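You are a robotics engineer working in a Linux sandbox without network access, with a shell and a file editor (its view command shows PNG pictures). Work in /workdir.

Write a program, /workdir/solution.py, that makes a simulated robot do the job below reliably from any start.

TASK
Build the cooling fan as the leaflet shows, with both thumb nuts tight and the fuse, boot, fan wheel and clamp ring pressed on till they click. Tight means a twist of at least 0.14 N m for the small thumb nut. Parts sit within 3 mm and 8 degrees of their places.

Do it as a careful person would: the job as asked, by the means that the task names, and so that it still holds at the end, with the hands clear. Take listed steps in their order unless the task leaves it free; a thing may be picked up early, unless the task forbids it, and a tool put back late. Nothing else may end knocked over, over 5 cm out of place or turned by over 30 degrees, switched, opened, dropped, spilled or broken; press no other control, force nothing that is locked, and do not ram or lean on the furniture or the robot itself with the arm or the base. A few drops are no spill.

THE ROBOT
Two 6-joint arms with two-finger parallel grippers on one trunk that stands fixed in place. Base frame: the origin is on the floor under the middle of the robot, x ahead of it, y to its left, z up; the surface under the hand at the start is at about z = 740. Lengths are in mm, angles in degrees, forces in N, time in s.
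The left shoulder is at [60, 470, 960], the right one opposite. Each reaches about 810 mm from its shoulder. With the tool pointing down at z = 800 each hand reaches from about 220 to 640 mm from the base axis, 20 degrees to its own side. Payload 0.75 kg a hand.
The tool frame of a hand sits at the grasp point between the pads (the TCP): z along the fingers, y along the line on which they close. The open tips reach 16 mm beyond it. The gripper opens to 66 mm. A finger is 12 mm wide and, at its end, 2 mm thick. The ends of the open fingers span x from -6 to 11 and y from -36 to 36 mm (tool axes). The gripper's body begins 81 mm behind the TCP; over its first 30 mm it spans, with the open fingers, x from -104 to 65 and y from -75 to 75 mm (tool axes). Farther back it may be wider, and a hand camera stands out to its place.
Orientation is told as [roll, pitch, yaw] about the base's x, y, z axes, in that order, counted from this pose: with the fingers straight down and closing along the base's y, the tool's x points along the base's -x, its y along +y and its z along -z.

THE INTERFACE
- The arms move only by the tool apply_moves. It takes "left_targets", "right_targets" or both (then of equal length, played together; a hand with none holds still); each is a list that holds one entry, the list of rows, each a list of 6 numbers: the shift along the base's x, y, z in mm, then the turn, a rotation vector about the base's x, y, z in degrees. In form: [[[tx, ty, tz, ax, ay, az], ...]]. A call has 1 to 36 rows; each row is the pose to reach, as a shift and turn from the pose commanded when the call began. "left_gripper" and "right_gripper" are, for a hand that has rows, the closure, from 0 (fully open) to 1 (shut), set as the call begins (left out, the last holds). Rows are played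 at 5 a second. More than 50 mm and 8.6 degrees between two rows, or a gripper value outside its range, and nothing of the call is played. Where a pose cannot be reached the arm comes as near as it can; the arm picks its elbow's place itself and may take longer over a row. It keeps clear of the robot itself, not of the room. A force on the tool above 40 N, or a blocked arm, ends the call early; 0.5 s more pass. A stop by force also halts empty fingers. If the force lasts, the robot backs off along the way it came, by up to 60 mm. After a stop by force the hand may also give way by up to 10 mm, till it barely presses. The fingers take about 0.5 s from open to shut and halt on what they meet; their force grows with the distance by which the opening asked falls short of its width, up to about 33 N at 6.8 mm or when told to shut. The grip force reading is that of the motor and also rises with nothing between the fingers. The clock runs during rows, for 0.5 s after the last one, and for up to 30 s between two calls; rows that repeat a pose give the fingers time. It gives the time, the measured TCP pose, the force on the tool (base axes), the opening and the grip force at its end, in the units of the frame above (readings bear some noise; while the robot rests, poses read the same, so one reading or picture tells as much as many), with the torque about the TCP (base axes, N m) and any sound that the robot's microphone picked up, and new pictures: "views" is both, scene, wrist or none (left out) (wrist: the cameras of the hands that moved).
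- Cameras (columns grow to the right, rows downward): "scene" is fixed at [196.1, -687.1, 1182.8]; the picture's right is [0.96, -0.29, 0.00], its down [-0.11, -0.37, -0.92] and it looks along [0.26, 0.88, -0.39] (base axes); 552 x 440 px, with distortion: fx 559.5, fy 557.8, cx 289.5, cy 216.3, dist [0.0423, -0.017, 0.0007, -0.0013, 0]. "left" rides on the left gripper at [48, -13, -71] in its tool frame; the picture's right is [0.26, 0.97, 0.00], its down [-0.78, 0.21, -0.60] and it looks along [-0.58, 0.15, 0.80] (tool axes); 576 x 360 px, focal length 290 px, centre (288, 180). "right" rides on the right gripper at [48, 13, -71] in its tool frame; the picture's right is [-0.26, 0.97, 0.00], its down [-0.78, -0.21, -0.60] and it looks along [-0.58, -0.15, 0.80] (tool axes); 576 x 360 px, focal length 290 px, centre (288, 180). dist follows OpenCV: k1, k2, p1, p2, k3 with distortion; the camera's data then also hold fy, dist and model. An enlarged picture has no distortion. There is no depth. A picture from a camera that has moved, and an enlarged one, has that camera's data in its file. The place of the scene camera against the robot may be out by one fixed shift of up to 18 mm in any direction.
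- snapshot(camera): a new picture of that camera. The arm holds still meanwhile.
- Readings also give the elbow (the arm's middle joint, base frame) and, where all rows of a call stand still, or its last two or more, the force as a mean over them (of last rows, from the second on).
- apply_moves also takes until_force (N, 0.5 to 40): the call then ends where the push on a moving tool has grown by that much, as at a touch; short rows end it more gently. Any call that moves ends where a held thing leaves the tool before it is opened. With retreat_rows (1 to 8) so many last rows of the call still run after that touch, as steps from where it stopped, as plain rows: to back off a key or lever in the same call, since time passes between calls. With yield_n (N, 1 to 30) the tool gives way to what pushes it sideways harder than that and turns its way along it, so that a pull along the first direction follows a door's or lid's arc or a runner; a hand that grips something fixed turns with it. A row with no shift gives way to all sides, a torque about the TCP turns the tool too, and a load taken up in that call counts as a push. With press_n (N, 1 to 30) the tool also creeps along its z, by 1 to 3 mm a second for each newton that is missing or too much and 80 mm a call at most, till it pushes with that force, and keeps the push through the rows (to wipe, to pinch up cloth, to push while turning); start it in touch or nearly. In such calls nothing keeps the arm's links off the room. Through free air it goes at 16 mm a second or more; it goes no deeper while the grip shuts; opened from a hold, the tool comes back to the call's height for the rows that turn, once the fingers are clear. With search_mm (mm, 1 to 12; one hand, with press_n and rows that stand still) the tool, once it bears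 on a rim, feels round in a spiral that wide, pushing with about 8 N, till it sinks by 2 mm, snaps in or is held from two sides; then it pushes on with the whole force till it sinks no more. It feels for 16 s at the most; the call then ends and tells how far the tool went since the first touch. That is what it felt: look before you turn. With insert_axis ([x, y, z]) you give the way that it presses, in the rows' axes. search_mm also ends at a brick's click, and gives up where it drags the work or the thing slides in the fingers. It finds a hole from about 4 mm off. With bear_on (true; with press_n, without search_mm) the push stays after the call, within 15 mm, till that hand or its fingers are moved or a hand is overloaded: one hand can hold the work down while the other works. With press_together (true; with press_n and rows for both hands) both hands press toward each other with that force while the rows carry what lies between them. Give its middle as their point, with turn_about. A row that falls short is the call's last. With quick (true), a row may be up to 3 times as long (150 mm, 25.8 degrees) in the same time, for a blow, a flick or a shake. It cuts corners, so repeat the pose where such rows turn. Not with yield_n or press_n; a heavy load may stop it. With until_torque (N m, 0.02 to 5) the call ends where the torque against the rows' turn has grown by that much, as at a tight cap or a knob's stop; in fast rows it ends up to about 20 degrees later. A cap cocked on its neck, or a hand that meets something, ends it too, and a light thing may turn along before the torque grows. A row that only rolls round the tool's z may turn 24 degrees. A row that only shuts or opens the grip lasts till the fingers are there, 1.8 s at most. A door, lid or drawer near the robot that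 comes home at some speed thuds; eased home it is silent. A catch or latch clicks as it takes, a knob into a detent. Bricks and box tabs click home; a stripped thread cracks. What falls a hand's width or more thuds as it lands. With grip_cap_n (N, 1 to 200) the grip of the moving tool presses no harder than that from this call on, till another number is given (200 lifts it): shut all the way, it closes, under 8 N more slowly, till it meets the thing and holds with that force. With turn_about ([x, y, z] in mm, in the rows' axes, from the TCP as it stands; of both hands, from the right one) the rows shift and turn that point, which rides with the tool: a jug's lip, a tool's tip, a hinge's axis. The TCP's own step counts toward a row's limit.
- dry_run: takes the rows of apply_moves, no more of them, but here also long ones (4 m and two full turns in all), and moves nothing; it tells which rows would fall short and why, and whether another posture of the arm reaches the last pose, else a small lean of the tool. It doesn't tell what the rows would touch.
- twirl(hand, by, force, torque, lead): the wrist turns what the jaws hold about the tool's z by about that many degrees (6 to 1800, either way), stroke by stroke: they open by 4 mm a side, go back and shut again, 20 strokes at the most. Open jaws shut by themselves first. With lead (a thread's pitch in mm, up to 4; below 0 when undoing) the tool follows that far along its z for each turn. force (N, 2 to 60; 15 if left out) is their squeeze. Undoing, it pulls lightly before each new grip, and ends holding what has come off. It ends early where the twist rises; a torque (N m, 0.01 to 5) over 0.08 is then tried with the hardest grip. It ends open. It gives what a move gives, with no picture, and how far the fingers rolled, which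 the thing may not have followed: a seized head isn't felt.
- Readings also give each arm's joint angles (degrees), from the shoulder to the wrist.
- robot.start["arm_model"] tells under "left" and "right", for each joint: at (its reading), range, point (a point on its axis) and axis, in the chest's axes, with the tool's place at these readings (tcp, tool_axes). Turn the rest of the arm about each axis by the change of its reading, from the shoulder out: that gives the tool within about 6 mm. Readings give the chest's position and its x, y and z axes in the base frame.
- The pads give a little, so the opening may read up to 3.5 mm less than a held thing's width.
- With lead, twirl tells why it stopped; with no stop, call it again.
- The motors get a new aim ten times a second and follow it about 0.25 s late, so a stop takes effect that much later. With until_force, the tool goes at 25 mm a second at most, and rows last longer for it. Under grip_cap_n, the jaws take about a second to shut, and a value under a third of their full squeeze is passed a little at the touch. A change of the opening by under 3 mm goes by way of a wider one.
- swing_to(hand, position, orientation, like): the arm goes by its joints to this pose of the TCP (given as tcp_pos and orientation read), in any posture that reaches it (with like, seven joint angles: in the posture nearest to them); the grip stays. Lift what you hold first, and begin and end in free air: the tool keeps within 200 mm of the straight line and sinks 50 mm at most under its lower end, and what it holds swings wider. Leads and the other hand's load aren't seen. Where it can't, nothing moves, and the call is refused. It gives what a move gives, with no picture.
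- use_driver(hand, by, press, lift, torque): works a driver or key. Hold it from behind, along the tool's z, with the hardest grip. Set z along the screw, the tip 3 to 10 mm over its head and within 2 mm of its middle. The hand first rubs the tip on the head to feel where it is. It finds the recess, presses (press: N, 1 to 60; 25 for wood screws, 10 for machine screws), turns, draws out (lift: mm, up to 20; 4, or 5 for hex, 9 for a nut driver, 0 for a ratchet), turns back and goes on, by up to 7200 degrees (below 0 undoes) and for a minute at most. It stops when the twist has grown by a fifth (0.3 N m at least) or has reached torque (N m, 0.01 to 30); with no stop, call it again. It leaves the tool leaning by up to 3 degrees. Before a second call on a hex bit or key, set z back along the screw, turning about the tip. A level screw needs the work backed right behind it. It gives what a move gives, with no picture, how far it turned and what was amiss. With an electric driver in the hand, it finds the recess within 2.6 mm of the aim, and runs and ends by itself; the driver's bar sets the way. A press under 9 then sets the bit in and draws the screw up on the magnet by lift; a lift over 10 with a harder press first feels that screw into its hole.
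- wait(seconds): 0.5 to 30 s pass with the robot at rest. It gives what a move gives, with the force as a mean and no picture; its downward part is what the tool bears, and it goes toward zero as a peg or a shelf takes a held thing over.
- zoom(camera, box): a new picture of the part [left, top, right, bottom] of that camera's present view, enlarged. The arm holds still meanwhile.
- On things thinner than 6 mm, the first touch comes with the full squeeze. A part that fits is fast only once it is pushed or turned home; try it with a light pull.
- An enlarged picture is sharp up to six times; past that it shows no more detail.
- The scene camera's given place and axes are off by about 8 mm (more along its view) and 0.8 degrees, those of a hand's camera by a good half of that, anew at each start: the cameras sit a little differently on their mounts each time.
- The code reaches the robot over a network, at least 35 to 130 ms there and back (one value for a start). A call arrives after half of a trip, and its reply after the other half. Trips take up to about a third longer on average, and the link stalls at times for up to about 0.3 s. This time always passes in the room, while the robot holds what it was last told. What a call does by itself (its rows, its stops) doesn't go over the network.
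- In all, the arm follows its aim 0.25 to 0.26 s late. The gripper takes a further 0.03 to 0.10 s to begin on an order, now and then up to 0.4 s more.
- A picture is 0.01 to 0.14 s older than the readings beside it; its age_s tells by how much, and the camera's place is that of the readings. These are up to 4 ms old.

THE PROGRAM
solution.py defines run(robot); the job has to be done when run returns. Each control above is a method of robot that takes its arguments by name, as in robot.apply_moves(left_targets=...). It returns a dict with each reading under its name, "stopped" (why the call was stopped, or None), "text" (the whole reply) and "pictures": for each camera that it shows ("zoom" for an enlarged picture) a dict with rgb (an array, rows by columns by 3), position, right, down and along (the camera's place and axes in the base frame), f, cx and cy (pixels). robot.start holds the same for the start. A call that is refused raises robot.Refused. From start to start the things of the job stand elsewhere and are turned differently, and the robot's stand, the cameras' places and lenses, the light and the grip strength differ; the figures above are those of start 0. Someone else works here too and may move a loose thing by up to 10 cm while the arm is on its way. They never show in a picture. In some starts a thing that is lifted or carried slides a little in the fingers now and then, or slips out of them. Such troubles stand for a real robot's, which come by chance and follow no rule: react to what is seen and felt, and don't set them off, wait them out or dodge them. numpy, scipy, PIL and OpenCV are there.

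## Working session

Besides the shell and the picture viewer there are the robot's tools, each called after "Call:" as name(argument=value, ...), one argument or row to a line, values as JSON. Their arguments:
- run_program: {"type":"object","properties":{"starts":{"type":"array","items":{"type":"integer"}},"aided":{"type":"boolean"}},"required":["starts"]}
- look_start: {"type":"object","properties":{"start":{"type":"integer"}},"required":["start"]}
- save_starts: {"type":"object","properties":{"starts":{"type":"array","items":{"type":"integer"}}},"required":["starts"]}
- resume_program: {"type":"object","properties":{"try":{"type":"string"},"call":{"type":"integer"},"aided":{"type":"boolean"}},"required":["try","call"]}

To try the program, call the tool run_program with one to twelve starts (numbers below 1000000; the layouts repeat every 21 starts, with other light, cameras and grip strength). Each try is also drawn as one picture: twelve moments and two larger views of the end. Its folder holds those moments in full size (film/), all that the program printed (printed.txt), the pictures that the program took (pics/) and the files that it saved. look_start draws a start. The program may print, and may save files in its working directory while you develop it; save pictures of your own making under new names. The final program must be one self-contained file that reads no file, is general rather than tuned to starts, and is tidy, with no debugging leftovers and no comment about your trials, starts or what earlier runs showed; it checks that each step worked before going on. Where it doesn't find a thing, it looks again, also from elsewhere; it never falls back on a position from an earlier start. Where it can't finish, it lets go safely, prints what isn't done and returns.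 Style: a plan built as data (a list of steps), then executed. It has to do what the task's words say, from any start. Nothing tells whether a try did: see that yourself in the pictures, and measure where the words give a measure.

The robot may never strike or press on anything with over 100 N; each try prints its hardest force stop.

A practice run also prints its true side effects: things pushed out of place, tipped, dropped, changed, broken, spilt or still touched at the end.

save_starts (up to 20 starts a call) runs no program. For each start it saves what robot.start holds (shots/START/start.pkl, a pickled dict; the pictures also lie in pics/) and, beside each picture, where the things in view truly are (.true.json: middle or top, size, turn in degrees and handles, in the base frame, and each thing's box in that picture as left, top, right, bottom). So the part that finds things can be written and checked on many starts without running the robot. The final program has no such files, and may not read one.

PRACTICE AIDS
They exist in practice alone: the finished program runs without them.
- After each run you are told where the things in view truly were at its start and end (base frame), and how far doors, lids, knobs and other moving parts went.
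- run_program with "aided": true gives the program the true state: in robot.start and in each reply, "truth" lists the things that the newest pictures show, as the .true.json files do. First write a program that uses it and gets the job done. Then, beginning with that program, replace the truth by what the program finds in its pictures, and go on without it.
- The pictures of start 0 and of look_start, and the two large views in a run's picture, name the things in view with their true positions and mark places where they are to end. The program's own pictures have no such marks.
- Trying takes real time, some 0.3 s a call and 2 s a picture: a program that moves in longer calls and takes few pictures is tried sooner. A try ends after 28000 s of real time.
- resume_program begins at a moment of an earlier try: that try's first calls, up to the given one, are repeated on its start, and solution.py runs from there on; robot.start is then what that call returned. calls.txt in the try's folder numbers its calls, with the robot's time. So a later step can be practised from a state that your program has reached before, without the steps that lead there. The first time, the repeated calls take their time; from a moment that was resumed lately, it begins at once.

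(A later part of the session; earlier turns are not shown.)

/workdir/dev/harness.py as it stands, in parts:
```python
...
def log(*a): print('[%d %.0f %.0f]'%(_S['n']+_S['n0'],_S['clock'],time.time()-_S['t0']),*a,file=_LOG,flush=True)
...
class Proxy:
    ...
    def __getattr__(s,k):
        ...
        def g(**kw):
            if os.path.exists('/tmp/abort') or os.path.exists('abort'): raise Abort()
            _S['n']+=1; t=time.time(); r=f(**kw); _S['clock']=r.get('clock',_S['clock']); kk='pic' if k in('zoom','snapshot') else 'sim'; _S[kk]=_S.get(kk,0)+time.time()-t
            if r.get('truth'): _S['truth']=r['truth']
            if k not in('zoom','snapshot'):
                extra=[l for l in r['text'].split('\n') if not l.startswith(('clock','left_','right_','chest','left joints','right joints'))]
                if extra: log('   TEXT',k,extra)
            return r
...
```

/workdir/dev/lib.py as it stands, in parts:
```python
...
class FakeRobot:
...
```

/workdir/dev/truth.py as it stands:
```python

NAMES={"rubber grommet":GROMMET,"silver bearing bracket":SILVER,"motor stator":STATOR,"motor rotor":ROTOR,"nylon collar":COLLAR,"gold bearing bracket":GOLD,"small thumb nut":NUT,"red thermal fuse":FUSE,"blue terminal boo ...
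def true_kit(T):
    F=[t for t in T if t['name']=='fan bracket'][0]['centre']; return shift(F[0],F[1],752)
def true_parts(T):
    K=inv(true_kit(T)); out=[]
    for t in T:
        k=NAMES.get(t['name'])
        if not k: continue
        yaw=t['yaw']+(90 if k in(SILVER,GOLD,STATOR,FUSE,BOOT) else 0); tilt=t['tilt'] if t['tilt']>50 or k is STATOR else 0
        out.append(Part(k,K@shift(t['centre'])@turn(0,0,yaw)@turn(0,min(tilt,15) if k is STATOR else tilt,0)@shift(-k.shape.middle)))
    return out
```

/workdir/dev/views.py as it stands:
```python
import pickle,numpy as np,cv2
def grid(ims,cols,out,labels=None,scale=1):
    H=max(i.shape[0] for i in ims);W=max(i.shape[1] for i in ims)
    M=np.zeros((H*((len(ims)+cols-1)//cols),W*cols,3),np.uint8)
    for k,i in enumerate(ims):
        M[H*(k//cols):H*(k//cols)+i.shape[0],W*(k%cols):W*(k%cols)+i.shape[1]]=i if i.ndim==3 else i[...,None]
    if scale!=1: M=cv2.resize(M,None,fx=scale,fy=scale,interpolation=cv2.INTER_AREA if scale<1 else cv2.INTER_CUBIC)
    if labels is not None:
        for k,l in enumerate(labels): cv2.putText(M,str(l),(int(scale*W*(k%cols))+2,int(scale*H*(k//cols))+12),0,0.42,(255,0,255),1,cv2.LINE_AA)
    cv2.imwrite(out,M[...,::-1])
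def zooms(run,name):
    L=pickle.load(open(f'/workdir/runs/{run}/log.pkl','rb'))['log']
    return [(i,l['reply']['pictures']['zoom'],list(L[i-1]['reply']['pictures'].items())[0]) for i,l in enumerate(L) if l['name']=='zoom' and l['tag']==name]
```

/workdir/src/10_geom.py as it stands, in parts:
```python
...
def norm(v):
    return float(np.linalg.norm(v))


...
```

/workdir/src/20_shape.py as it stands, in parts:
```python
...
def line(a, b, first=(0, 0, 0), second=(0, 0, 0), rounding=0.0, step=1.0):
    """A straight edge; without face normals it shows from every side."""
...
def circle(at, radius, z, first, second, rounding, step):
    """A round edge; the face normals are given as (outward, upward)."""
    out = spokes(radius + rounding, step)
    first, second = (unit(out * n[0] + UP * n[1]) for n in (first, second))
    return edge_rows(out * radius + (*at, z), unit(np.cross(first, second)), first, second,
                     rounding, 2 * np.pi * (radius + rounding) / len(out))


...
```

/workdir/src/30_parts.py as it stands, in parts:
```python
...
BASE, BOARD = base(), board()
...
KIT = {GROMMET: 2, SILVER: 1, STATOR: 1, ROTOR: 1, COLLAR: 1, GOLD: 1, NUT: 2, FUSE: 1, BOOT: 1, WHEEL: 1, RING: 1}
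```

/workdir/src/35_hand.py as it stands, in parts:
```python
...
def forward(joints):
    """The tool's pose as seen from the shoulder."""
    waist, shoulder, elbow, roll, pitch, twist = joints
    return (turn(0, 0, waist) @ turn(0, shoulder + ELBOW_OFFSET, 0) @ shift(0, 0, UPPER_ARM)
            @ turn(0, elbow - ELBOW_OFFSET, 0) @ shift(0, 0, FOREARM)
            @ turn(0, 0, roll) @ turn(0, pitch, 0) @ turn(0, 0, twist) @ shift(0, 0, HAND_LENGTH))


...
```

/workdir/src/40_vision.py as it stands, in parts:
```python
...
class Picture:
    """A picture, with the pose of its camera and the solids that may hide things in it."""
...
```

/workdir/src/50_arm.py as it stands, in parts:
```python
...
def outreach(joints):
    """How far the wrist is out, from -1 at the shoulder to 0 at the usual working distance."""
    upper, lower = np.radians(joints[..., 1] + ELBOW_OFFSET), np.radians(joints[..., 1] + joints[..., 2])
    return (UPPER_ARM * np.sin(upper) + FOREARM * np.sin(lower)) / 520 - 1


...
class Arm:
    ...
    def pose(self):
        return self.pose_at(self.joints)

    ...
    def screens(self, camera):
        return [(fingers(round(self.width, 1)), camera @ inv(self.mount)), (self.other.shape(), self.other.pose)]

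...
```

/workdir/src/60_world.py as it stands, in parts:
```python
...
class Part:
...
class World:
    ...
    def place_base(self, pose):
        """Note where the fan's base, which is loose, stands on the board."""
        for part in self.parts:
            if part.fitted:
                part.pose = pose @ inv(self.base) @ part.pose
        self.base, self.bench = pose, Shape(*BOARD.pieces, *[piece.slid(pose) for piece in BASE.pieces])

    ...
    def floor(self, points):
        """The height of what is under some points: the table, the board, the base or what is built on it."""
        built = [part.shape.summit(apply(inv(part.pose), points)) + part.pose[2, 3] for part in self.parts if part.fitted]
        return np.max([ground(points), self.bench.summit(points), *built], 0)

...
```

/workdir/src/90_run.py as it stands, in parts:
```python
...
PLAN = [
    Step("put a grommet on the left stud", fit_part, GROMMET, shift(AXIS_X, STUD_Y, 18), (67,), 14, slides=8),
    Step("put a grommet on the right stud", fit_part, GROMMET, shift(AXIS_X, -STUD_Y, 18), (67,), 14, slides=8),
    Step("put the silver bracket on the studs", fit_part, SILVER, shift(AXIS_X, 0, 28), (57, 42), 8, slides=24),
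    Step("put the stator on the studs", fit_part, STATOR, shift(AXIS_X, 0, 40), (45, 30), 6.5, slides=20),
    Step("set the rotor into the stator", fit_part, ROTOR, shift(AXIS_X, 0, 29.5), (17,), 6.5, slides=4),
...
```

```bash
cd /workdir; sed -i "s/'left joints','right joints'))\]/'left joints','right joints','stops so far'))]/" dev/harness.py; cat > lg.sh <<'EOF'
#!/bin/sh
# lg.sh RUN_startS [FROM TO]: without range the main events, with it all lines of these calls
f=/workdir/runs/$1/log.txt
if [ -z "$2" ]; then grep -E '^\[[0-9 ]+\] (TROUBLE|LOST|BASE|GIVING|BUILT|END|TAMP|PLAN NONE|STEP|STROKES|FOUND)|TEXT' $f | grep -v "\['stops so far[^']*'\]" | sed -E "s/STEP ([0-9]+) .*/S\1/; s/FOUND.*MISSING/MISSING/; s/'carry_out', 'action', //; s/ +TEXT apply_moves//; s/^\[([0-9]+) [0-9]+ [0-9]+\]/\1/; s/TROUBLE (Trouble|Stopped)//" | cut -c1-150 | head -${N:-60} | tr '\n' '|'; echo
else awk -v a=$2 -v b=$3 '{n=substr($1,2)+0; if(n>=a&&n<=b)print}' $f | grep -v -E "stops so far[^']*'\]|${X:-bearings}" | sed -E 's/^\[([0-9]+) [0-9]+ [0-9]+\]/\1/; s/ +/ /g; s/\[ /[/g; s/\. /  /g; s/ +/ /g' | cut -c1-200 | head -${N:-90}; fi
EOF
./lg.sh 034_start7 362 480
```

```text
362 CHECKPOINT 4
362 PLAN stator [-220 199 6.] T11 left (26, 0, 21.3) az 89 lean 55 -> [-12 0 40.] T0 az 0 lean 45 [-52 63 42 44 51 -71.] 16.0 0.1s
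363 travel left [-59 53 70 28 105 -152.] True
366 refit o027 stator sc 0.72 sh 0.71 gr 0.1 [-218.8 183.7 -8.1] tilt 11 [-0 -11.] yaw 89.9 moved [0.7 -0.6 0.3 0.2 0 -0.1] TRUE d[0 0 0.] T11 z[-20 33.]
367 glide [-218.8 187.8 43.9] miss [0 2.1 -0.4 0 -0.1 0.4] F [-0 -1 1.]
369 refit o028 stator sc 0.71 sh 0.80 gr 0.5 [-218.6 184.3 -8.2] tilt 11 [0 -11.] yaw 90.1 moved [0.2 0.6 -0.2 -0 0 0.2] TRUE d[0 1 0.] T11 z[-20 33.]
370 glide [-218.7 195.2 30.9] miss [-0.2 -0.3 0.1 0.1 0.1 0.1] F [0 -0 1.]
371 edge [-218.4 204.9 18.9] [0.1 0 -0.4] p0 F [0 -2 5] 51.9
372 edge [-218 205.9 18.5] [0.3 0 -0.8] p0 F [1 -3 8] 51.7
373 edge [-217.8 207.3 18.6] [0.6 -0 -0.8] p0 F [2 -2 12] 51.7
374 edge [-218.3 207.3 18.7] [0.5 -0.1 -1 ] p0 F [2 -4 10] 51.7
375 grip 0.0 -> 37.8 7.3 moved [-0.4 -0.6 -0.2 0.1 -0.1 -0.3]
376 grip 0.0 -> 37.6 23.9 moved [-0 0 -0 -0.1 0 0 ]
377 glide [-218.8 197.7 60.5] miss [-1.9 -0.7 -7.1 -0.7 -0 0.3] F [4 -6 -8.]
380 refit o029 stator sc 0.61 sh 0.87 gr -10.0 [-219.6 174.2 22.8] tilt 1 [0.1 -1.2] yaw 89.8 moved [0.9 -8.9 5.9 -9.1 0.1 -0.6] TRUE d[1 -10 3.] T0 z[12 52.]
381 CHECKPOINT 4
381 PLAN stator [-220 191 35.] T1 left (26, 0, 21.3) az 89 lean 55 -> [-12 0 40.] T0 az -1 lean 54 [-53 62 50 62 45 -87.] 20.0 0.1s
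382 travel left [-53 56 49 57 49 -80.] True
383 travel right [24 57 38 34 81 -77.] True
388 refit o030 stator sc 0.52 sh 0.92 gr 1.0 [-5.6 1.3 96 ] tilt 3 [2.6 0.1] yaw 0.7 moved [9.3 0.9 -2 -0.3 1.7 0.6] TRUE d[1 2 1.] T3 z[85 128.]
388 TROUBLE Trouble('the stator has slid in the fingers') ['carry_out', 'action', 'fit_part', 'arrive']
390 CHECKPOINT 4
390 PLAN stator [12 2 106.] T3 left (26, 0, 21.3) az 0 lean 53 -> [-12 0 40.] T0 az -1 lean 56 [-54 60 54 66 45 -92.] 20.0 0.1s
391 travel left [-54 54 54 61 48 -84.] True
394 refit o031 stator sc 0.49 sh 0.86 gr -0.3 [-10.3 2.7 82.4] tilt 3 [-2.9 0.3] yaw -1.4 moved [2 1.2 3.1 -0.5 -3.8 -1.3] TRUE d[2 1 5.] T1 z[69 110.]
397 refit o032 stator sc 0.50 sh 0.85 gr 4.4 [-10.1 3.2 82.6] tilt 5 [-4.7 -0 ] yaw -1.5 moved [0.9 1.4 3.9 0 -3.9 -1.3] TRUE d[2 2 5.] T3 z[69 112.]
398 edge [-11.8 1.6 79.1] [-0.1 -1.7 -0.6] p0 F [12 -16 -11] 37.6
399 edge [-12.1 1.6 79.3] [-0.6 -0.8 -0.9] p0 F [7 -10 -7] 37.6
400 wiggle [-14.2 2.1 78.9] p3 F [5 -6 -8] 37.6
401 wiggle [-14.8 2.2 79.3] p6 F [11 -12 -4] 37.6
402 edge [-14.2 2 79.3] [-0.7 -0.6 -0.7] p0 F [2 -6 -3] 37.6
403 edge [-12.2 -0.6 90.1] [-0.1 -1.4 -0.9] p0 F [-3 4 -3] 37.6
404 edge [-13.4 0.7 89.3] [0.2 -0.7 -0.8] p0 F [0 0 -7] 37.6
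405 edge [-13.3 0.6 89.8] [0.2 -0.7 -0.9] p0 F [1 -2 -7] 37.6
406 edge [-11.8 0.8 91.2] [0.2 -1.2 -0.7] p0 F [5 -7 -6] 37.6
407 edge [-14.2 1.4 88.9] [0.6 0 -1.3] p0 F [-1 2 -8] 37.6
408 edge [-12.2 1.2 91 ] [0.4 -0.6 -1 ] p0 F [2 -2 -5] 37.6
409 edge [-11.6 1.5 91.8] [0.3 -0.8 -0.9] p0 F [5 -7 -6] 37.6
410 wiggle [-13.8 6.8 89.8] p3 F [-2 3 -5] 37.6
411 edge [-13.3 1.2 91.6] [0.5 -0.5 -1.2] p0 F [3 -5 -6] 37.6
412 edge [-12 1 92.5] [0.3 -0.9 -1 ] p1 F [5 -8 -4] 37.6
413 wiggle [-13.2 5.6 92 ] p4 F [5 -6 -4] 37.6
414 glide [0.1 4.7 109.6] miss [0.2 -1.4 16.5 -0.3 -0.5 -0.2] F [1 -2 -2.]
418 refit o033 stator sc 0.49 sh 0.90 gr -0.8 [-12 4.5 91.3] tilt 2 [-2.1 -1.1] yaw -1.7 moved [0.8 0.3 -0.9 0.1 -1.4 -0.2] TRUE d[2 1 0.] T3 z[81 125.]
419 edge [-12.7 -1 87.3] [-1 -1.6 -1.3] p0 F [-2 2 -1] 37.6
420 edge [-11.7 -1.1 84.4] [-1.1 -1.5 -1.4] p0 F [-2 5 2] 37.6
421 edge [-10.4 -0.8 82.9] [-1 -2 -1.4] p0 F [-2 3 2] 37.6
422 edge [-10.5 -0.5 82.8] [-1 -1.5 -1.3] p0 F [-1 1 1] 37.6
423 wiggle [-11.9 -1.6 78.8] p3 F [2 -3 -1] 37.6
424 edge [-11.2 1.7 77.7] [-0.8 -0.8 -0.7] p0 F [-1 3 0] 37.6
425 edge [-11.1 1.7 77.7] [-0.8 -0.8 -0.7] p0 F [-4 6 1] 37.6
426 edge [-10 1 77.2] [-1.2 -0.7 -1 ] p0 F [3 -3 0] 37.6
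427 wiggle [-4.6 10.4 73.5] p3 F [-4 7 0] 37.6
428 edge [-4.2 10.3 73.7] [0.2 -1.1 -0.2] p0 F [-1 5 -1] 37.6
429 edge [-3.9 10.2 72.8] [0.1 -0.8 -0.2] p0 F [-2 6 0] 37.6
430 edge [-3.7 10.2 72.6] [0.1 -0.8 -0.3] p0 F [-2 4 3] 37.6
431 edge [-3.6 10.2 72.6] [0.1 -0.8 -0.3] p0 F [-1 4 2] 37.6
432 edge [-3.6 10.1 72.5] [0.1 -0.8 -0.3] p0 F [0 3 2] 37.6
433 edge [-3.6 10.1 72.5] [0.1 -0.8 -0.4] p0 F [2 0 3] 37.6
434 edge [-3.5 10.1 72.5] [0.1 -0.8 -0.4] p0 F [2 1 2] 37.6
435 edge [-3.3 10 72.4] [0.1 -0.9 -0.4] p0 F [2 2 2] 37.6
436 wiggle [-2.2 19.7 60.8] p3 F [0 1 -3] 37.6
437 glide [11.3 18.7 110.1] miss [-1.2 -1.4 -1.7 0.4 0.1 -0.3] F [0 -1 -8.]
441 refit o034 stator sc 0.51 sh 0.94 gr 6.1 [-9.7 20.7 90.9] tilt 26 [24.9 -4 ] yaw -3.8 moved [-6.5 3 16.1 1.4 25.9 -3.3] TRUE d[3 2 4.] T29 z[53 127.]
442 edge [-17.4 -14 99 ] [1 13.1 -4.5] p0 F [-2 3 -1] 37.6
443 edge [-13.6 -4.4 104.1] [1.5 5.9 -0.1] p0 F [0 1 0] 37.6
444 wiggle [-15.9 -3.8 91.2] p3 F [3 -5 -4] 37.6
445 edge [-14.3 -3.2 89.5] [0.6 2.1 -1.4] p0 F [3 -4 -5] 37.6
446 edge [-11.8 -2.7 89 ] [-0.2 -0.7 -1.4] p0 F [1 -1 0] 37.6
447 edge [-11.9 -1.2 89 ] [0.1 -0.6 -1 ] p0 F [-5 7 0] 37.6
448 wiggle [-16.6 -8.4 88 ] p3 F [0 -2 1] 37.6
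449 edge [-16.8 -7.5 87.3] [-1.1 -0.2 -1.8] p0 F [-1 0 4] 37.6
450 edge [-16.6 -6.9 87.3] [-1.3 -0.3 -1.7] p1 F [1 -1 1] 37.6
451 wiggle [-23.1 -16.8 87.8] p4 F [0 -2 5] 37.6
452 edge [-22.2 -13 87.9] [-1.6 -0.4 -2.3] p0 F [0 -3 1] 37.6
453 edge [-16.8 -7.1 87.3] [-1.5 -0.2 -1.5] p0 F [4 -6 1] 37.6
454 edge [-16.7 -7 87.3] [-1.4 -0.4 -1.8] p0 F [3 -8 0] 37.6
455 edge [-16.8 -7 87.4] [-1.4 -0.4 -1.8] p0 F [0 -3 1] 37.6
456 edge [-16.8 -7 87.4] [-1.3 -0.4 -1.7] p0 F [1 -3 0] 37.6
457 edge [-16.8 -6.9 87.4] [-1.3 -0.4 -1.8] p0 F [0 -3 0] 37.6
458 edge [-16.7 -7 87.4] [-1.3 -0.4 -1.7] p0 F [1 -3 0] 37.6
459 edge [-16.7 -6.9 87.3] [-1.3 -0.4 -1.8] p0 F [-2 0 3] 37.6
460 wiggle [-19.8 -12.1 87.5] p3 F [2 -3 1] 37.6
461 wiggle [-19.5 -14.2 87.2] p6 F [2 -1 6] 37.6
462 glide [-9.4 -15.3 101.4] miss [0.8 -2.3 9.7 -1.2 -0.7 -0.3] F [-4 6 3.]
466 refit o035 stator sc 0.59 sh 0.93 gr 1.5 [-17.7 -15.8 87 ] tilt 6 [1.1 5.5] yaw -4.1 moved [0.8 1.3 2 -1.1 1.3 -0.7] TRUE d[2 4 4.] T7 z[68 119.]
467 edge [-17.9 -13.8 88.4] [-3 -1 -3.1] p0 F [0 -2 5] 37.6
468 edge [-18.6 -12.8 88.6] [-2.4 -1.1 -2.5] p0 F [7 -8 6] 37.6
469 wiggle [-21.4 -17.7 87.4] p3 F [1 1 7] 37.6
470 edge [-21.1 -12 89 ] [-1 -1 -1.7] p0 F [-3 1 8] 37.8
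```

```bash
cd /workdir/dev; cat >> lib.py <<'EOF'
def recs(run):
    f=open(f'/workdir/runs/{run}/rec.pkl','rb'); R=[]
    while True:
        try: R.append(pickle.load(f))
        except EOFError: return R
def unslim(d):
    rgb=d['rgb'] if d['rgb'].ndim==3 else cv2.imdecode(d['rgb'],1)
    return Picture(dict(rgb=rgb,f=d['focal'],cx=d['centre'][0]+.5,cy=d['centre'][1]+.5),d['camera'])
def world_of(st):
    w=World(FakeRobot(0)); K={k.name:k for k in KIT}
    w.place_base(st['fan']); w.robot_base=st['base']; w.parts=[Part(K[n],**{k:v for k,v in d.items() if k in Part.__dataclass_fields__}) for n,d in st['parts']]; w.last_seen={K[k]:v for k,v in st['last_seen'].items()}
    for a,(d,i,j) in zip(w.arms,st['arms']):
        a.__dict__.update(d); a.part=None if i is None else w.parts[i]; a.pinch=a.part and a.part.kind.pinches[j]
    return w
def loadfit(run,n):
    D=pickle.load(open(f'/workdir/runs/{run}/o/{n:03d}.pkl','rb')); w=world_of(D['state']); P=[unslim(d) for d in D['pics']]
    for p in P:
        a=min(w.arms,key=lambda a:norm((a.pose@a.mount)[:3,3]-p.eye)); p.screens=a.screens(p.camera); p.arm=a
    return w,(w.parts[D['part']] if D['part'] is not None else None),P,D
EOF
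python - <<'EOF'
from lib import *
for r in recs('034_start7'):
    if 375<=r['n']<=414 and r['arm']=='left': print(r['n']+1,'want',(r['path'][-1]-r['q0']).round(1),'got',(r['q1']-r['q0']).round(1),'o-q',(r['o1']-r['q1']).round(1),'do',(r['o1']-r['o0']).round(1)[:3])
EOF
grep -E "^ *(39[0-9]|40[0-4])[ :.]" /workdir/runs/034_start7/calls.txt | cut -c1-160
```

```text
377 want [-0.  -4.1  1.1  0.3  2.6  1.5] got [-0.1 -3.7  1.4 -0.4  1.5  0.8] o-q [-0.2 -2.3 -0.1  0.3  0.7  0. ] do [-0.  -5.7  1.3]
382 want [  4.8   4.6 -27.3  28.1 -51.7  73.6] got [  4.6   4.9 -27.8  27.  -51.   74. ] o-q [ 0.1 -1.   0.2  1.4 -0.4 -0.8] do [  4.9   6.1 -27.4]
391 want [-0.9 -2.5  4.7  4.9 -1.6 -4.5] got [-0.8 -0.4  4.5  5.4 -1.9 -5.8] o-q [-0.3 -5.   0.3  0.7  0.   0.6] do [-1.2 -4.1  4.7]
398 want [ 0.3 -0.   0.  -1.7 -0.9  1.1] got [ 0.2 -0.5  0.2 -1.7 -0.5  1.9] o-q [-0.  -4.3 -0.6 -0.   0.   0.6] do [ 0.5 -0.   0. ]
399 want [ 0.3  0.   0.  -1.4 -1.   0.5] got [ 0.3 -0.3  0.  -1.6 -0.6  1.3] o-q [-0.  -2.9 -0.5  0.1 -0.1  0.6] do [0.3 1.1 0.2]
400 want [0. 0. 0. 0. 0. 0.] got [-0.1 -0.2  0.1 -0.7  0.4  0.2] o-q [ 0.  -2.4 -0.3  0.6  0.4  1.2] do [-0.1  0.3  0.3]
401 want [0. 0. 0. 0. 0. 0.] got [ 0.  -0.1  0.  -0.3  0.   0.2] o-q [-0.1 -1.9  0.   0.   0.7  1.2] do [-0.1  0.4  0.4]
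402 want [ 0.   0.5  0.   1.9 -0.9 -1.4] got [-0.1 -0.   0.4  0.9 -0.3 -0.9] o-q [-0.  -2.3 -0.6  1.2 -0.2  0.5] do [ 0.  -0.4 -0.3]
403 want [ 0.   1.1 -1.5  0.   0.5  0.3] got [-0.2 -0.  -1.7 -0.2  1.2  1.7] o-q [ 0.2 -1.7 -0.9  0.3 -0.  -0.1] do [ 0.   0.6 -2. ]
404 want [ 0.2  0.   0.  -0.4  0.  -0.2] got [ 0.1 -0.  -0.2 -1.   0.4  1.1] o-q [ 0.1 -2.9 -0.7  0.7 -0.1 -0.3] do [-0.  -1.2  0. ]
405 want [ 0.2  0.1  0.   0.  -0.5 -0.6] got [ 0.  -0.1  0.  -0.  -0.1  0.1] o-q [ 0.2 -2.7 -0.8  0.4 -0.1  0.3] do [ 0.1  0.1 -0. ]
406 want [ 0.   0.2  0.   1.  -0.1 -1.2] got [-0.   0.1 -0.2  0.6  0.2 -0.4] o-q [ 0.  -2.8 -0.6  0.6  0.   0.3] do [-0.2  0.1 -0. ]
407 want [ 0.3  0.   0.  -1.4 -0.7  0.3] got [ 0.1 -0.2  0.2 -1.7 -0.2  1.8] o-q [ 0.2 -2.7 -0.8  0.3 -0.2 -0.2] do [ 0.3 -0.1  0. ]
408 want [ 0.   0.5  0.   1.5 -0.4 -2.2] got [ 0.   0.1 -0.2  0.7  0.1 -0.7] o-q [-0.  -2.5 -0.5  1.1 -0.2 -0.6] do [-0.2  0.3 -0. ]
409 want [ 0.   0.3  0.   0.4 -0.2 -1.3] got [ 0.  -0.   0.   0.3  0.  -0.3] o-q [-0.  -2.4 -0.4  0.4  0.   0. ] do [ 0.  -0.   0.1]
410 want [0. 0. 0. 0. 0. 0.] got [ 0.  -0.   0.  -0.9  1.3  2. ] o-q [-0.1 -2.5 -0.2  0.8 -0.5 -0.6] do [-0.  -0.1  0.3]
411 want [ 0.   0.5  0.   1.1 -1.7 -2.7] got [-0.1 -0.1  0.2  0.6 -1.3 -1.5] o-q [ 0.  -2.3 -0.4  0.8 -0.1 -0.2] do [ 0.   0.1 -0.1]
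412 want [ 0.   0.4  0.   1.  -0.3 -1.8] got [ 0.   0.  -0.1  0.5 -0.1 -0.6] o-q [-0.  -2.3 -0.3  0.7  0.1 -0.2] do [-0.   0.1  0.1]
413 want [0. 0. 0. 0. 0. 0.] got [ 0.1 -0.3  0.3 -0.9  0.7  1.4] o-q [-0.2 -2.1 -0.3  0.7  0.   0.1] do [-0.1 -0.1  0.2]
414 want [-0.   1.4  0.5  1.4 -1.  -2.1] got [-0.1 -0.   0.2  0.7 -0.5 -0.8] o-q [-0.1 -1.5 -0.1  0.9 -0.2 -0.3] do [-0.   0.6  0.5]
390 376.7 s wait
391 378.1 s apply_moves
392 379.4 s wait
393 379.4 s zoom
394 379.5 s zoom
395 383.0 s wait
396 383.1 s zoom
397 383.2 s zoom
398 386.5 s apply_moves
399 387.3 s apply_moves
400 390.1 s apply_moves
401 392.9 s apply_moves
402 393.7 s apply_moves
403 394.6 s apply_moves
404 395.4 s apply_moves
```

```bash
cd /workdir/dev; sed -n 1,87p ../src/35_hand.py; ls -la ../runs/*/rec.pkl | awk '$5>100000{print $5,$9}'
```

```text
# ---------------------------------------------------------------------------
# The robot's hand, in the tool frame, and the arm's kinematics
# ---------------------------------------------------------------------------

FULL_WIDTH = 66.0
FINGERTIP = np.array([3.5, 0.0, 15.8])
PADS = shift(3.5, 0.0, 13.0)
INNER_SLOPE = 0.1
TOOL_DOWN = turn(0, 180, 0)


def finger_section(width, side, back):
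    """The four corners of a finger, so many mm behind its tip."""
    xs = -1.5 - 0.36 * back, 8.55 + 0.195 * back
    ys = width / 2 + INNER_SLOPE * back, width / 2 + min(1.4 + 0.453 * back, 21 + INNER_SLOPE * back)
    return np.array([(xs[i], side * ys[j], FINGERTIP[2] - back) for i, j in ((0, 0), (1, 0), (1, 1), (0, 1))])


def finger(width, side):
    tip, middle, root = (finger_section(width, side, back) for back in (0, 42, 55))
    faces = [unit(np.cross(middle[i] - tip[i], middle[(i + 1) % 4] - tip[i])) * side for i in range(4)]
    window = np.array([2.3, side * (width / 2 + INNER_SLOPE * 17.7), FINGERTIP[2] - 17.7])
    edges = [line(tip[i], middle[i], faces[i - 1], faces[i]) for i in range(4)]
    edges += [line(tip[i], tip[i + 1], faces[i], UP) for i in (0, 2)]
    edges += [line(window, window + 24 * np.array([slope, side * INNER_SLOPE, -1]), faces[0], faces[0] + (0.01, 0, 0))
              for slope in (-0.36, 0.195)]
    return replace(hull([*tip, *root], slack=0.2), edges=np.vstack(edges))


def knuckle(width, side):
    profile = (-20, -39), (19, -39), (27, -46), (30, -52), (29, -61), (24, -81), (-18, -81), (-26, -58)
    return hull([(x, y, z) for x, z in profile for y in finger_section(width, side, FINGERTIP[2] - z)[1:3, 1]])


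def box_hull(xs, ys, zs):
    return hull(list(itertools.product(xs, ys, zs)))


@functools.lru_cache(maxsize=256)
def fingers(width):
    return Shape(*[make(width, side) for make in (finger, knuckle) for side in SIDES])


@functools.lru_cache(maxsize=256)
def hand_shape(width, side):
    return Shape(
        *fingers(width).pieces,
        box_hull((-16, 22), (-76, 76), (-112, -78)),
        box_hull((20, 66), (-24 * side, -2 * side), (-94, -65)),
        box_hull((-105, -25), (-24, 24), (-150, -98)),
        box_hull((-34, 34), (-36, 36), (-230, -90)))


# Balls (x, y, z, radius) that enclose the hand.
HAND_BALLS = np.array([(3, 28, -2, 25), (3, -28, -2, 25), (2, 35, -45, 38), (2, -35, -45, 38), (3, 48, -95, 40),
                       (3, -48, -95, 40), (45, 0, -80, 36), (-68, 0, -124, 50), (0, 0, -140, 52), (0, 0, -200, 55)], float)

UPPER_ARM, ELBOW_OFFSET, FOREARM, HAND_LENGTH = 305.85, 11.227, 300.0, 199.65


def forward(joints):
    """The tool's pose as seen from the shoulder."""
    waist, shoulder, elbow, roll, pitch, twist = joints
    return (turn(0, 0, waist) @ turn(0, shoulder + ELBOW_OFFSET, 0) @ shift(0, 0, UPPER_ARM)
            @ turn(0, elbow - ELBOW_OFFSET, 0) @ shift(0, 0, FOREARM)
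            @ turn(0, 0, roll) @ turn(0, pitch, 0) @ turn(0, 0, twist) @ shift(0, 0, HAND_LENGTH))


def inverse(poses):
    """The joint angles for tool poses seen from the shoulder; the elbow comes out straight where they are too far."""
    x, y, z = np.moveaxis(poses[..., :3, 3] - HAND_LENGTH * poses[..., :3, 2], -1, 0)
    bend = np.arccos(np.clip((x * x + y * y + z * z - UPPER_ARM ** 2 - FOREARM ** 2) / (2 * UPPER_ARM * FOREARM), -1, 1))
    waist = np.arctan2(y, x)
    lean = np.arctan2(np.hypot(x, y), z) - np.arctan2(FOREARM * np.sin(bend), UPPER_ARM + FOREARM * np.cos(bend))
    forearm = Rotation.from_euler("ZY", np.stack([waist, lean + bend], -1)).as_matrix()
    wrist = np.swapaxes(forearm, -1, -2) @ poses[..., :3, :3]
    angles = [waist, lean, bend, np.arctan2(wrist[..., 1, 2], wrist[..., 0, 2]),
              np.arccos(np.clip(wrist[..., 2, 2], -1, 1)), np.arctan2(wrist[..., 2, 1], -wrist[..., 2, 0])]
    return np.degrees(np.stack(angles, -1)) + (0, -ELBOW_OFFSET, ELBOW_OFFSET, 0, 0, 0)


def joint_rates(joints, point):
    """How a pose that rides with the tool shifts and turns, per degree of each joint."""
    here = forward(joints) @ point
    return np.array([difference(forward(joints + step) @ point, here) for step in 0.01 * np.eye(6)]).T / 0.01


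151916 ../runs/020_start0/rec.pkl
108639 ../runs/020_start7/rec.pkl
135607 ../runs/022_start0/rec.pkl
142601 ../runs/022_start7/rec.pkl
245986 ../runs/023_start0/rec.pkl
280764 ../runs/023_start7/rec.pkl
131464 ../runs/025_start7/rec.pkl
115891 ../runs/027_start7/rec.pkl
140821 ../runs/028_start7/rec.pkl
687590 ../runs/034_start4/rec.pkl
355544 ../runs/034_start7/rec.pkl
```

```bash
cd /workdir/dev; cat >> lib.py <<'EOF'
def scatter(panels,cols=3,out='/tmp/a.png',W=420,H=300):
    """panels: (title,[(x,y,colour),...])"""
    ims=[]
    for title,sets in panels:
        im=np.full((H,W,3),255,np.uint8); X=np.concatenate([np.ravel(s[0]) for s in sets]); Y=np.concatenate([np.ravel(s[1]) for s in sets])
        x0,x1,y0,y1=X.min(),X.max()+1e-6,Y.min(),Y.max()+1e-6; f=lambda x,y:(int(40+(x-x0)/(x1-x0)*(W-50)),int(H-22-(y-y0)/(y1-y0)*(H-45)))
        for lo,hi,ax in((x0,x1,0),(y0,y1,1)):
            st=10**np.floor(np.log10((hi-lo)/2)); st*=2 if (hi-lo)/st>10 else 1
            for v in np.arange(np.ceil(lo/st),hi/st)*st:
                a,b=(f(v,y0),f(v,y1)) if ax==0 else (f(x0,v),f(x1,v)); cv2.line(im,a,b,(225,)*3); cv2.putText(im,'%g'%round(v,3),(a[0]-10,H-6) if ax==0 else (2,a[1]+3),0,.35,(0,0,0))
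        for x,y,c in sets:
            for a,b in zip(np.ravel(x),np.ravel(y)): cv2.circle(im,f(a,b),2,c[::-1],-1)
        cv2.putText(im,title,(45,14),0,.45,(0,0,0)); ims.append(im)
    ims+=[ims[0]*0]*(-len(ims)%cols); cv2.imwrite(out,np.vstack([np.hstack(ims[i:i+cols]) for i in range(0,len(ims),cols)]))
def lastrun(r):
    P=np.vstack([r['q0'],r['path']]); out=np.zeros(6)
    for j in range(6):
        d=np.diff(P[:,j])[::-1]; d=d[abs(d)>1e-9]
        if len(d): s=np.sign(d[0]); k=np.argmax(np.r_[np.sign(d)!=s,True]); out[j]=d[:k].sum()
    return out
EOF
python - <<'EOF'
from lib import *
pan=[]
for j in (1,2,4):
  for run,arm in (('034_start7','left'),('034_start4','left'),('034_start4','right')):
    S=[]
    for r in recs(run):
        if r['arm']!=arm or r['touching']: continue
        d=lastrun(r)[j]
        if abs(d)<1.5: continue
        q=r['q1']; x=outreach(q) if j==1 else np.sin(np.radians(q[1]+q[2])) if j==2 else forward(q)[:2,2]@[np.cos(np.radians(q[0])),np.sin(np.radians(q[0]))]; heavy=r['part']=='stator'
        S.append((x,(r['o1']-q)[j],((255,150,0) if heavy else (255,0,0)) if d>0 else ((0,200,200) if heavy else (0,0,255))))
    pan.append((f'{run} {arm} j{j} fr {r["fr"][j]:.2f}',S))
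scatter(pan)
EOF
```

```text
(no output)
```

View /tmp/a.png

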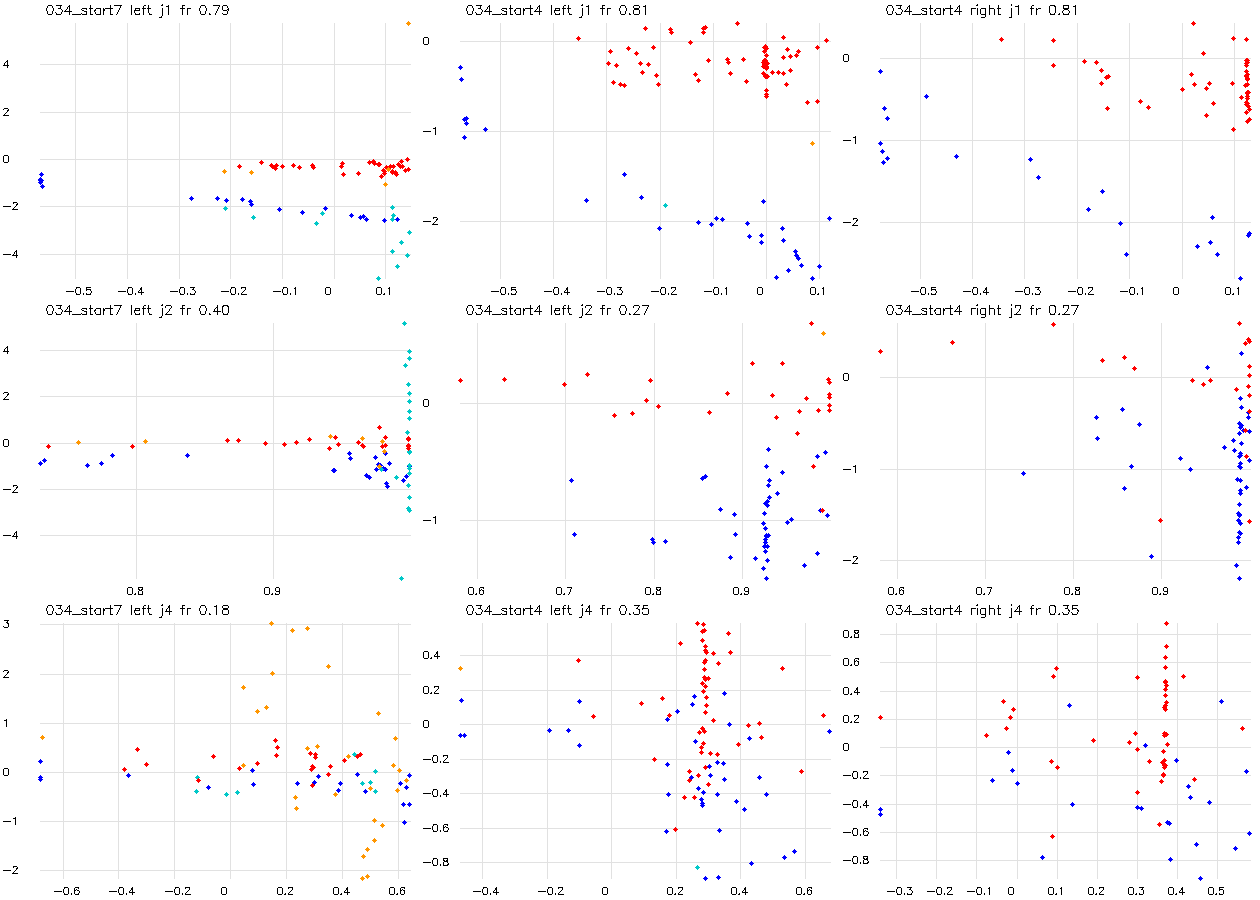

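```bash
cd /workdir/dev; sed -n 76,231p ../src/40_vision.py | grep -v '^$'
```

```text
    points: np.ndarray
    pixels: np.ndarray
    normals: np.ndarray
    spans: np.ndarray
    contour: np.ndarray
    share: float
def trace(shape, pose, picture, screens=(), stride=1, screened=True):
    points, tangents, lengths, contour, shows = shape.outline(apply(inv(pose), picture.eye), stride)
    whole = max(lengths[shows].sum(), 1e-6)
    if screened:
        shows[shows] = picture.shows(apply(pose, points[shows]), screens)
    points, steps = points[shows], tangents[shows] * lengths[shows, None]
    pixels = picture.project(apply(pose, points))
    along = (picture.project(apply(pose, points + 0.1 * steps)) - pixels) * 10
    return Trace(np.flatnonzero(shows), points, pixels, unit(along[:, ::-1] * (1, -1)),
                 np.linalg.norm(along, axis=1), contour[shows], lengths[shows].sum() / whole)
def edges_near(picture, drawn, reach, keep=4):
    """For each traced point, the offsets and strengths of the clearest edges along its normal."""
    offsets = np.arange(-reach - 2, reach + 3, dtype=np.float32)
    along = drawn.normals[:, ::-1] * (1, -1) * np.clip(drawn.spans, 2, 12)[:, None]
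    grid = (drawn.pixels[None, :, None] + drawn.normals[None, :, None] * offsets[:, None]
            + along[None, :, None] * np.linspace(-0.4, 0.4, 5)[:, None, None, None]).astype(np.float32)
    strips = cv2.remap(picture.smooth, grid.reshape(-1, len(offsets), 2), None, cv2.INTER_LINEAR,
                       borderMode=cv2.BORDER_REPLICATE).reshape(5, -1, len(offsets), 3)
    profile = strips.mean(0)
    slope = np.linalg.norm(profile[:, 2:] - profile[:, :-2], axis=2) / 2
    before, peak, after = slope[:, :-2], slope[:, 1:-1], slope[:, 2:]
    gain = 100 / (profile[:, 2:-2].mean(2) + BLACK_LEVEL)
    contrast = peak * gain
    skew = gain * np.linalg.norm(strips[4] - strips[0], axis=2)[:, 2:-2] / (0.8 * np.linalg.norm(along, axis=1)[:, None] + 1e-6)
    floor = max(1.6, 3.0 * np.percentile(contrast, 25)) if reach > 5 else 2.0
    strength = np.where((peak >= before) & (peak > after), contrast ** 2 / (contrast ** 2 + floor ** 2 + 3 * skew ** 2), 0)
    strength *= (contrast / (contrast.max(1, keepdims=True) + 1e-6)) ** 0.3
    where = offsets[2:-2] + np.clip(0.5 * (after - before) / np.maximum(2 * peak - before - after, 1e-6), -1, 1)
    best = np.argsort(-strength, axis=1)[:, :keep]
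    return np.take_along_axis(where, best, 1), np.take_along_axis(strength, best, 1)
def pixel_rates(picture, pose, drawn):
    """How far each traced point has moved along its normal, and its rate for a nudge of the pose."""
    points = apply(pose, drawn.points)
    local = apply(inv(picture.camera), points)
    flat = local[:, :2] / local[:, 2:]
    pull = np.c_[drawn.normals, -(drawn.normals * flat).sum(1)] * picture.focal / local[:, 2:] @ picture.camera[:3, :3].T
    moved = ((flat * picture.focal + picture.centre - drawn.pixels) * drawn.normals).sum(1)
    return moved, np.c_[pull, np.radians(np.cross(points - pose[:3, 3], pull))]
def sureness(mm, degrees, axes=None):
    """The information matrix of a pose that is known to within so many mm and degrees."""
    information = np.diag(1 / np.r_[np.ones(3) * mm, np.ones(3) * degrees] ** 2)
    if axes is None:
        return information
    both = np.kron(np.eye(2), axes[:3, :3])
    return both @ information @ both.T
@dataclass
class Fit:
    """A fitted pose: score is the share of the visible edges that were found, share that of the edges in view."""
    pose: np.ndarray
    score: float = 0.0
    share: float = 0.0
    information: np.ndarray = None
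    grown: float = 0.0
def best_fit(fits):
    return max(fits, key=lambda fit: fit.score, default=Fit(np.eye(4)))
def loosened(information, mm, degrees):
    return np.linalg.inv(np.linalg.inv(information) + np.linalg.inv(sureness(mm, degrees)))
def fused(first, second):
    information = first.information + second.information
    step = np.linalg.solve(information, second.information @ difference(second.pose, first.pose))
    return replace(first, pose=nudged(first.pose, step), information=information)
def refine(shape, pose, pictures, prior, slop=2.0, screens=(), anchor=None, stride=1, size_doubt=1e-4):
    """Pull the model onto the edges within about slop mm; prior tells how well anchor is known.
    In each picture the thing may seem larger or smaller than it is, by about the share size_doubt.
    """
    anchor = pose if anchor is None else anchor
    fit, grown = Fit(pose, information=prior), np.zeros(len(pictures))
    for blur in (slop, max(slop / 3, 0.25), 0.12):
        views = []
        for picture, which in zip(pictures, np.eye(len(pictures))):
            drawn = trace(shape, pose, picture, screens, stride)
            if len(drawn.points) >= 6:
                scale = picture.scale(apply(pose, drawn.points.mean(0)))
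                outward = drawn.pixels - picture.project(apply(pose, shape.middle))
                drawn.pixels = drawn.pixels + outward * (grown @ which)
                views.append((picture, drawn, scale, np.outer((outward * drawn.normals).sum(1), which),
                              *edges_near(picture, drawn, int(np.clip(2 * blur * scale, 4, 48)))))
        if not views:
            return Fit(pose, information=prior)
        for ease in (0.8, 0.6, 0.45, 0.33, 0.25):
            information = block_diag(prior, np.eye(len(grown)) / size_doubt ** 2)
            pull = np.r_[prior @ difference(anchor, pose), -grown / size_doubt ** 2]
            found = total = 1e-9
            for picture, drawn, scale, growth, where, strength in views:
                moved, rates = pixel_rates(picture, pose, drawn)
                rates, noise = np.c_[rates, growth], np.hypot(0.6, 0.1 * scale)
                misses = where - (moved + growth @ grown)[:, None]
                odds = strength ** 2 * np.exp(-0.5 * misses ** 2 / (noise ** 2 + (blur * ease * scale) ** 2))
                worth = np.minimum(drawn.spans / 6, 1) * np.where(drawn.contour, 1, 0.5)
                weights = worth * odds.sum(1) / (odds.sum(1) + 0.15) / noise ** 2
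                information += (rates.T * weights) @ rates
                pull += (rates.T * weights) @ ((odds * misses).sum(1) / (odds.sum(1) + 1e-9))
                found += worth @ (strength * np.exp(-0.5 * (misses / np.hypot(1.0, 0.25 * scale)) ** 2)).max(1)
                total += worth.sum()
            step = np.linalg.solve(information, pull)
            pose, grown = nudged(pose, step[:6]), grown + step[6:]
        fit = Fit(pose, found / max(total, 2.0), max(view[1].share for view in views),
                  np.linalg.inv(np.linalg.inv(information)[:6, :6]), grown[np.argmax(abs(grown))])
    return fit
def slide(shape, poses, picture, reach, grain, screens=(), stride=1, screened=True):
    """Slide each pose across the picture by up to reach mm to where its edges match best.
    The match is made at about grain mm a pixel. Gives (match, pose) pairs, the best first.
    """
    results = []
    scale = picture.scale(poses[0][:3, 3])
    shrink = 2 ** (max(0, round(2 * np.log2(scale * grain))) / 2)
    layers = picture.edge_field(shrink)
    margin = int(reach * scale / shrink) + 2
    for pose in poses:
        drawn = trace(shape, pose, picture, screens, stride, screened)
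        near = picture.holds(drawn.pixels, -margin * shrink)
        if near.sum() < 6:
            continue
        cells = ((drawn.pixels[near] + 0.5) / shrink).astype(int)
        low, high = cells.min(0), cells.max(0) + 1
        angle = 2 * np.arctan2(drawn.normals[near, 1], drawn.normals[near, 0])
        worth = (drawn.spans * np.where(drawn.contour, 1, 0.6))[near]
        stamp = np.zeros((*(high - low)[::-1], 4), np.float32)
        np.add.at(stamp, tuple((cells - low).T[::-1]),
                  np.c_[np.cos(angle), np.sin(angle), np.cos(2 * angle), np.sin(2 * angle)] * worth[:, None] / worth.sum())
        window = cv2.warpAffine(layers, np.c_[np.eye(2), margin - low], tuple(map(int, high - low + 2 * margin)),
                                flags=cv2.INTER_NEAREST)
        _, match, _, best = cv2.minMaxLoc(cv2.matchTemplate(window, stamp, cv2.TM_CCORR))
        step = (np.array(best) - margin) * shrink / picture.scale(apply(pose, drawn.points[near].mean(0)))
        results.append((match, shift(picture.camera[:3, :2] @ step) @ pose))
    return sorted(results, key=lambda result: -result[0])
```

```bash
cd /workdir/dev; python - <<'EOF'
from lib import *
R=[r for run in ('034_start7','034_start4','023_start0','023_start7') for r in recs(run) if r['part']!='stator' and np.all(np.array(r['strain'])==0) and abs(r['F']).max()<7]
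for j in range(6):
  for name,sel in (('edge',lambda r:len(r['path'])==1),('glide',lambda r:1<len(r['path'])<9)):
    out=''
    for lo,hi in (((-1,-.05),(-.05,.06),(.06,1)) if j in(1,2) else ((-1,1),)):
      for sg in (1,-1):
        for rev in (0,1):
            e=[((r['q1']-r['path'][-1])[j]*sg) for r in R if sel(r) and lo<outreach(r['q1'])<hi and .08<lastrun(r)[j]*sg<6 and (r['s0'][j]*sg<-.5*r['fr'][j] if rev else r['s0'][j]*sg>.5*r['fr'][j])]
            out+=' %s%s %5.2f±%.2f(%d)'%('+' if sg>0 else '-','r' if rev else 's',np.median(e),np.std(e),len(e)) if len(e)>2 else ' --'
      out+=' |'
    print(j,name,out)
EOF
```

```text
0 edge  +s -0.02±0.14(10) +r  0.10±0.19(4) -s -0.14±0.09(25) -- |
0 glide  +s -0.08±0.10(22) +r  0.04±0.13(17) -s -0.04±0.12(19) -r  0.01±0.18(20) |
1 edge  +s -0.03±0.13(31) -- -- -- | +s -0.02±0.16(69) -- -- -- | +s -0.04±0.20(96) -- -- -- |
1 glide  +s -0.04±0.22(47) +r  0.09±0.26(6) -s -0.03±0.08(3) -r  0.07±0.26(25) | +s -0.03±0.20(21) +r -0.28±0.63(3) -- -r -0.32±0.23(17) | +s -0.16±0.28(6) -- -- -r -0.34±0.27(12) |
2 edge  +s  0.02±0.08(6) -- -s -0.02±0.27(15) -- | +s -0.19±0.28(37) -- -s -0.15±0.24(13) -- | +s -0.22±0.38(109) +r  0.14±0.67(5) -s -0.20±0.31(11) -- |
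2 glide  +s -0.10±0.14(16) +r  0.48±0.29(5) -s  0.09±0.32(19) -r  0.04±0.34(20) | +s -0.16±0.15(3) +r  0.32±0.32(6) -s  0.15±0.40(10) -r  0.13±0.33(16) | +s -0.05±0.13(4) +r  0.31±0.37(4) -s -0.23±0.58(8) -r  0.69±0.37(6) |
3 edge  +s -0.12±0.24(108) +r -0.05±0.25(36) -s -0.09±0.26(72) -r -0.02±0.32(51) |
3 glide  +s -0.05±0.26(33) +r  0.13±0.30(24) -s -0.08±0.30(22) -r  0.18±0.37(24) |
4 edge  +s -0.08±0.29(34) +r -0.04±0.29(30) -s -0.13±0.33(238) -r  0.02±0.30(35) |
4 glide  +s -0.17±0.33(26) +r  0.14±0.36(28) -s  0.04±0.31(46) -r  0.03±0.29(14) |
5 edge  +s -0.09±0.29(94) +r  0.05±0.35(48) -s -0.14±0.31(110) -r -0.01±0.33(41) |
5 glide  +s -0.07±0.27(21) +r  0.27±0.53(30) -s  0.03±0.36(31) -r  0.23±0.38(23) |
```

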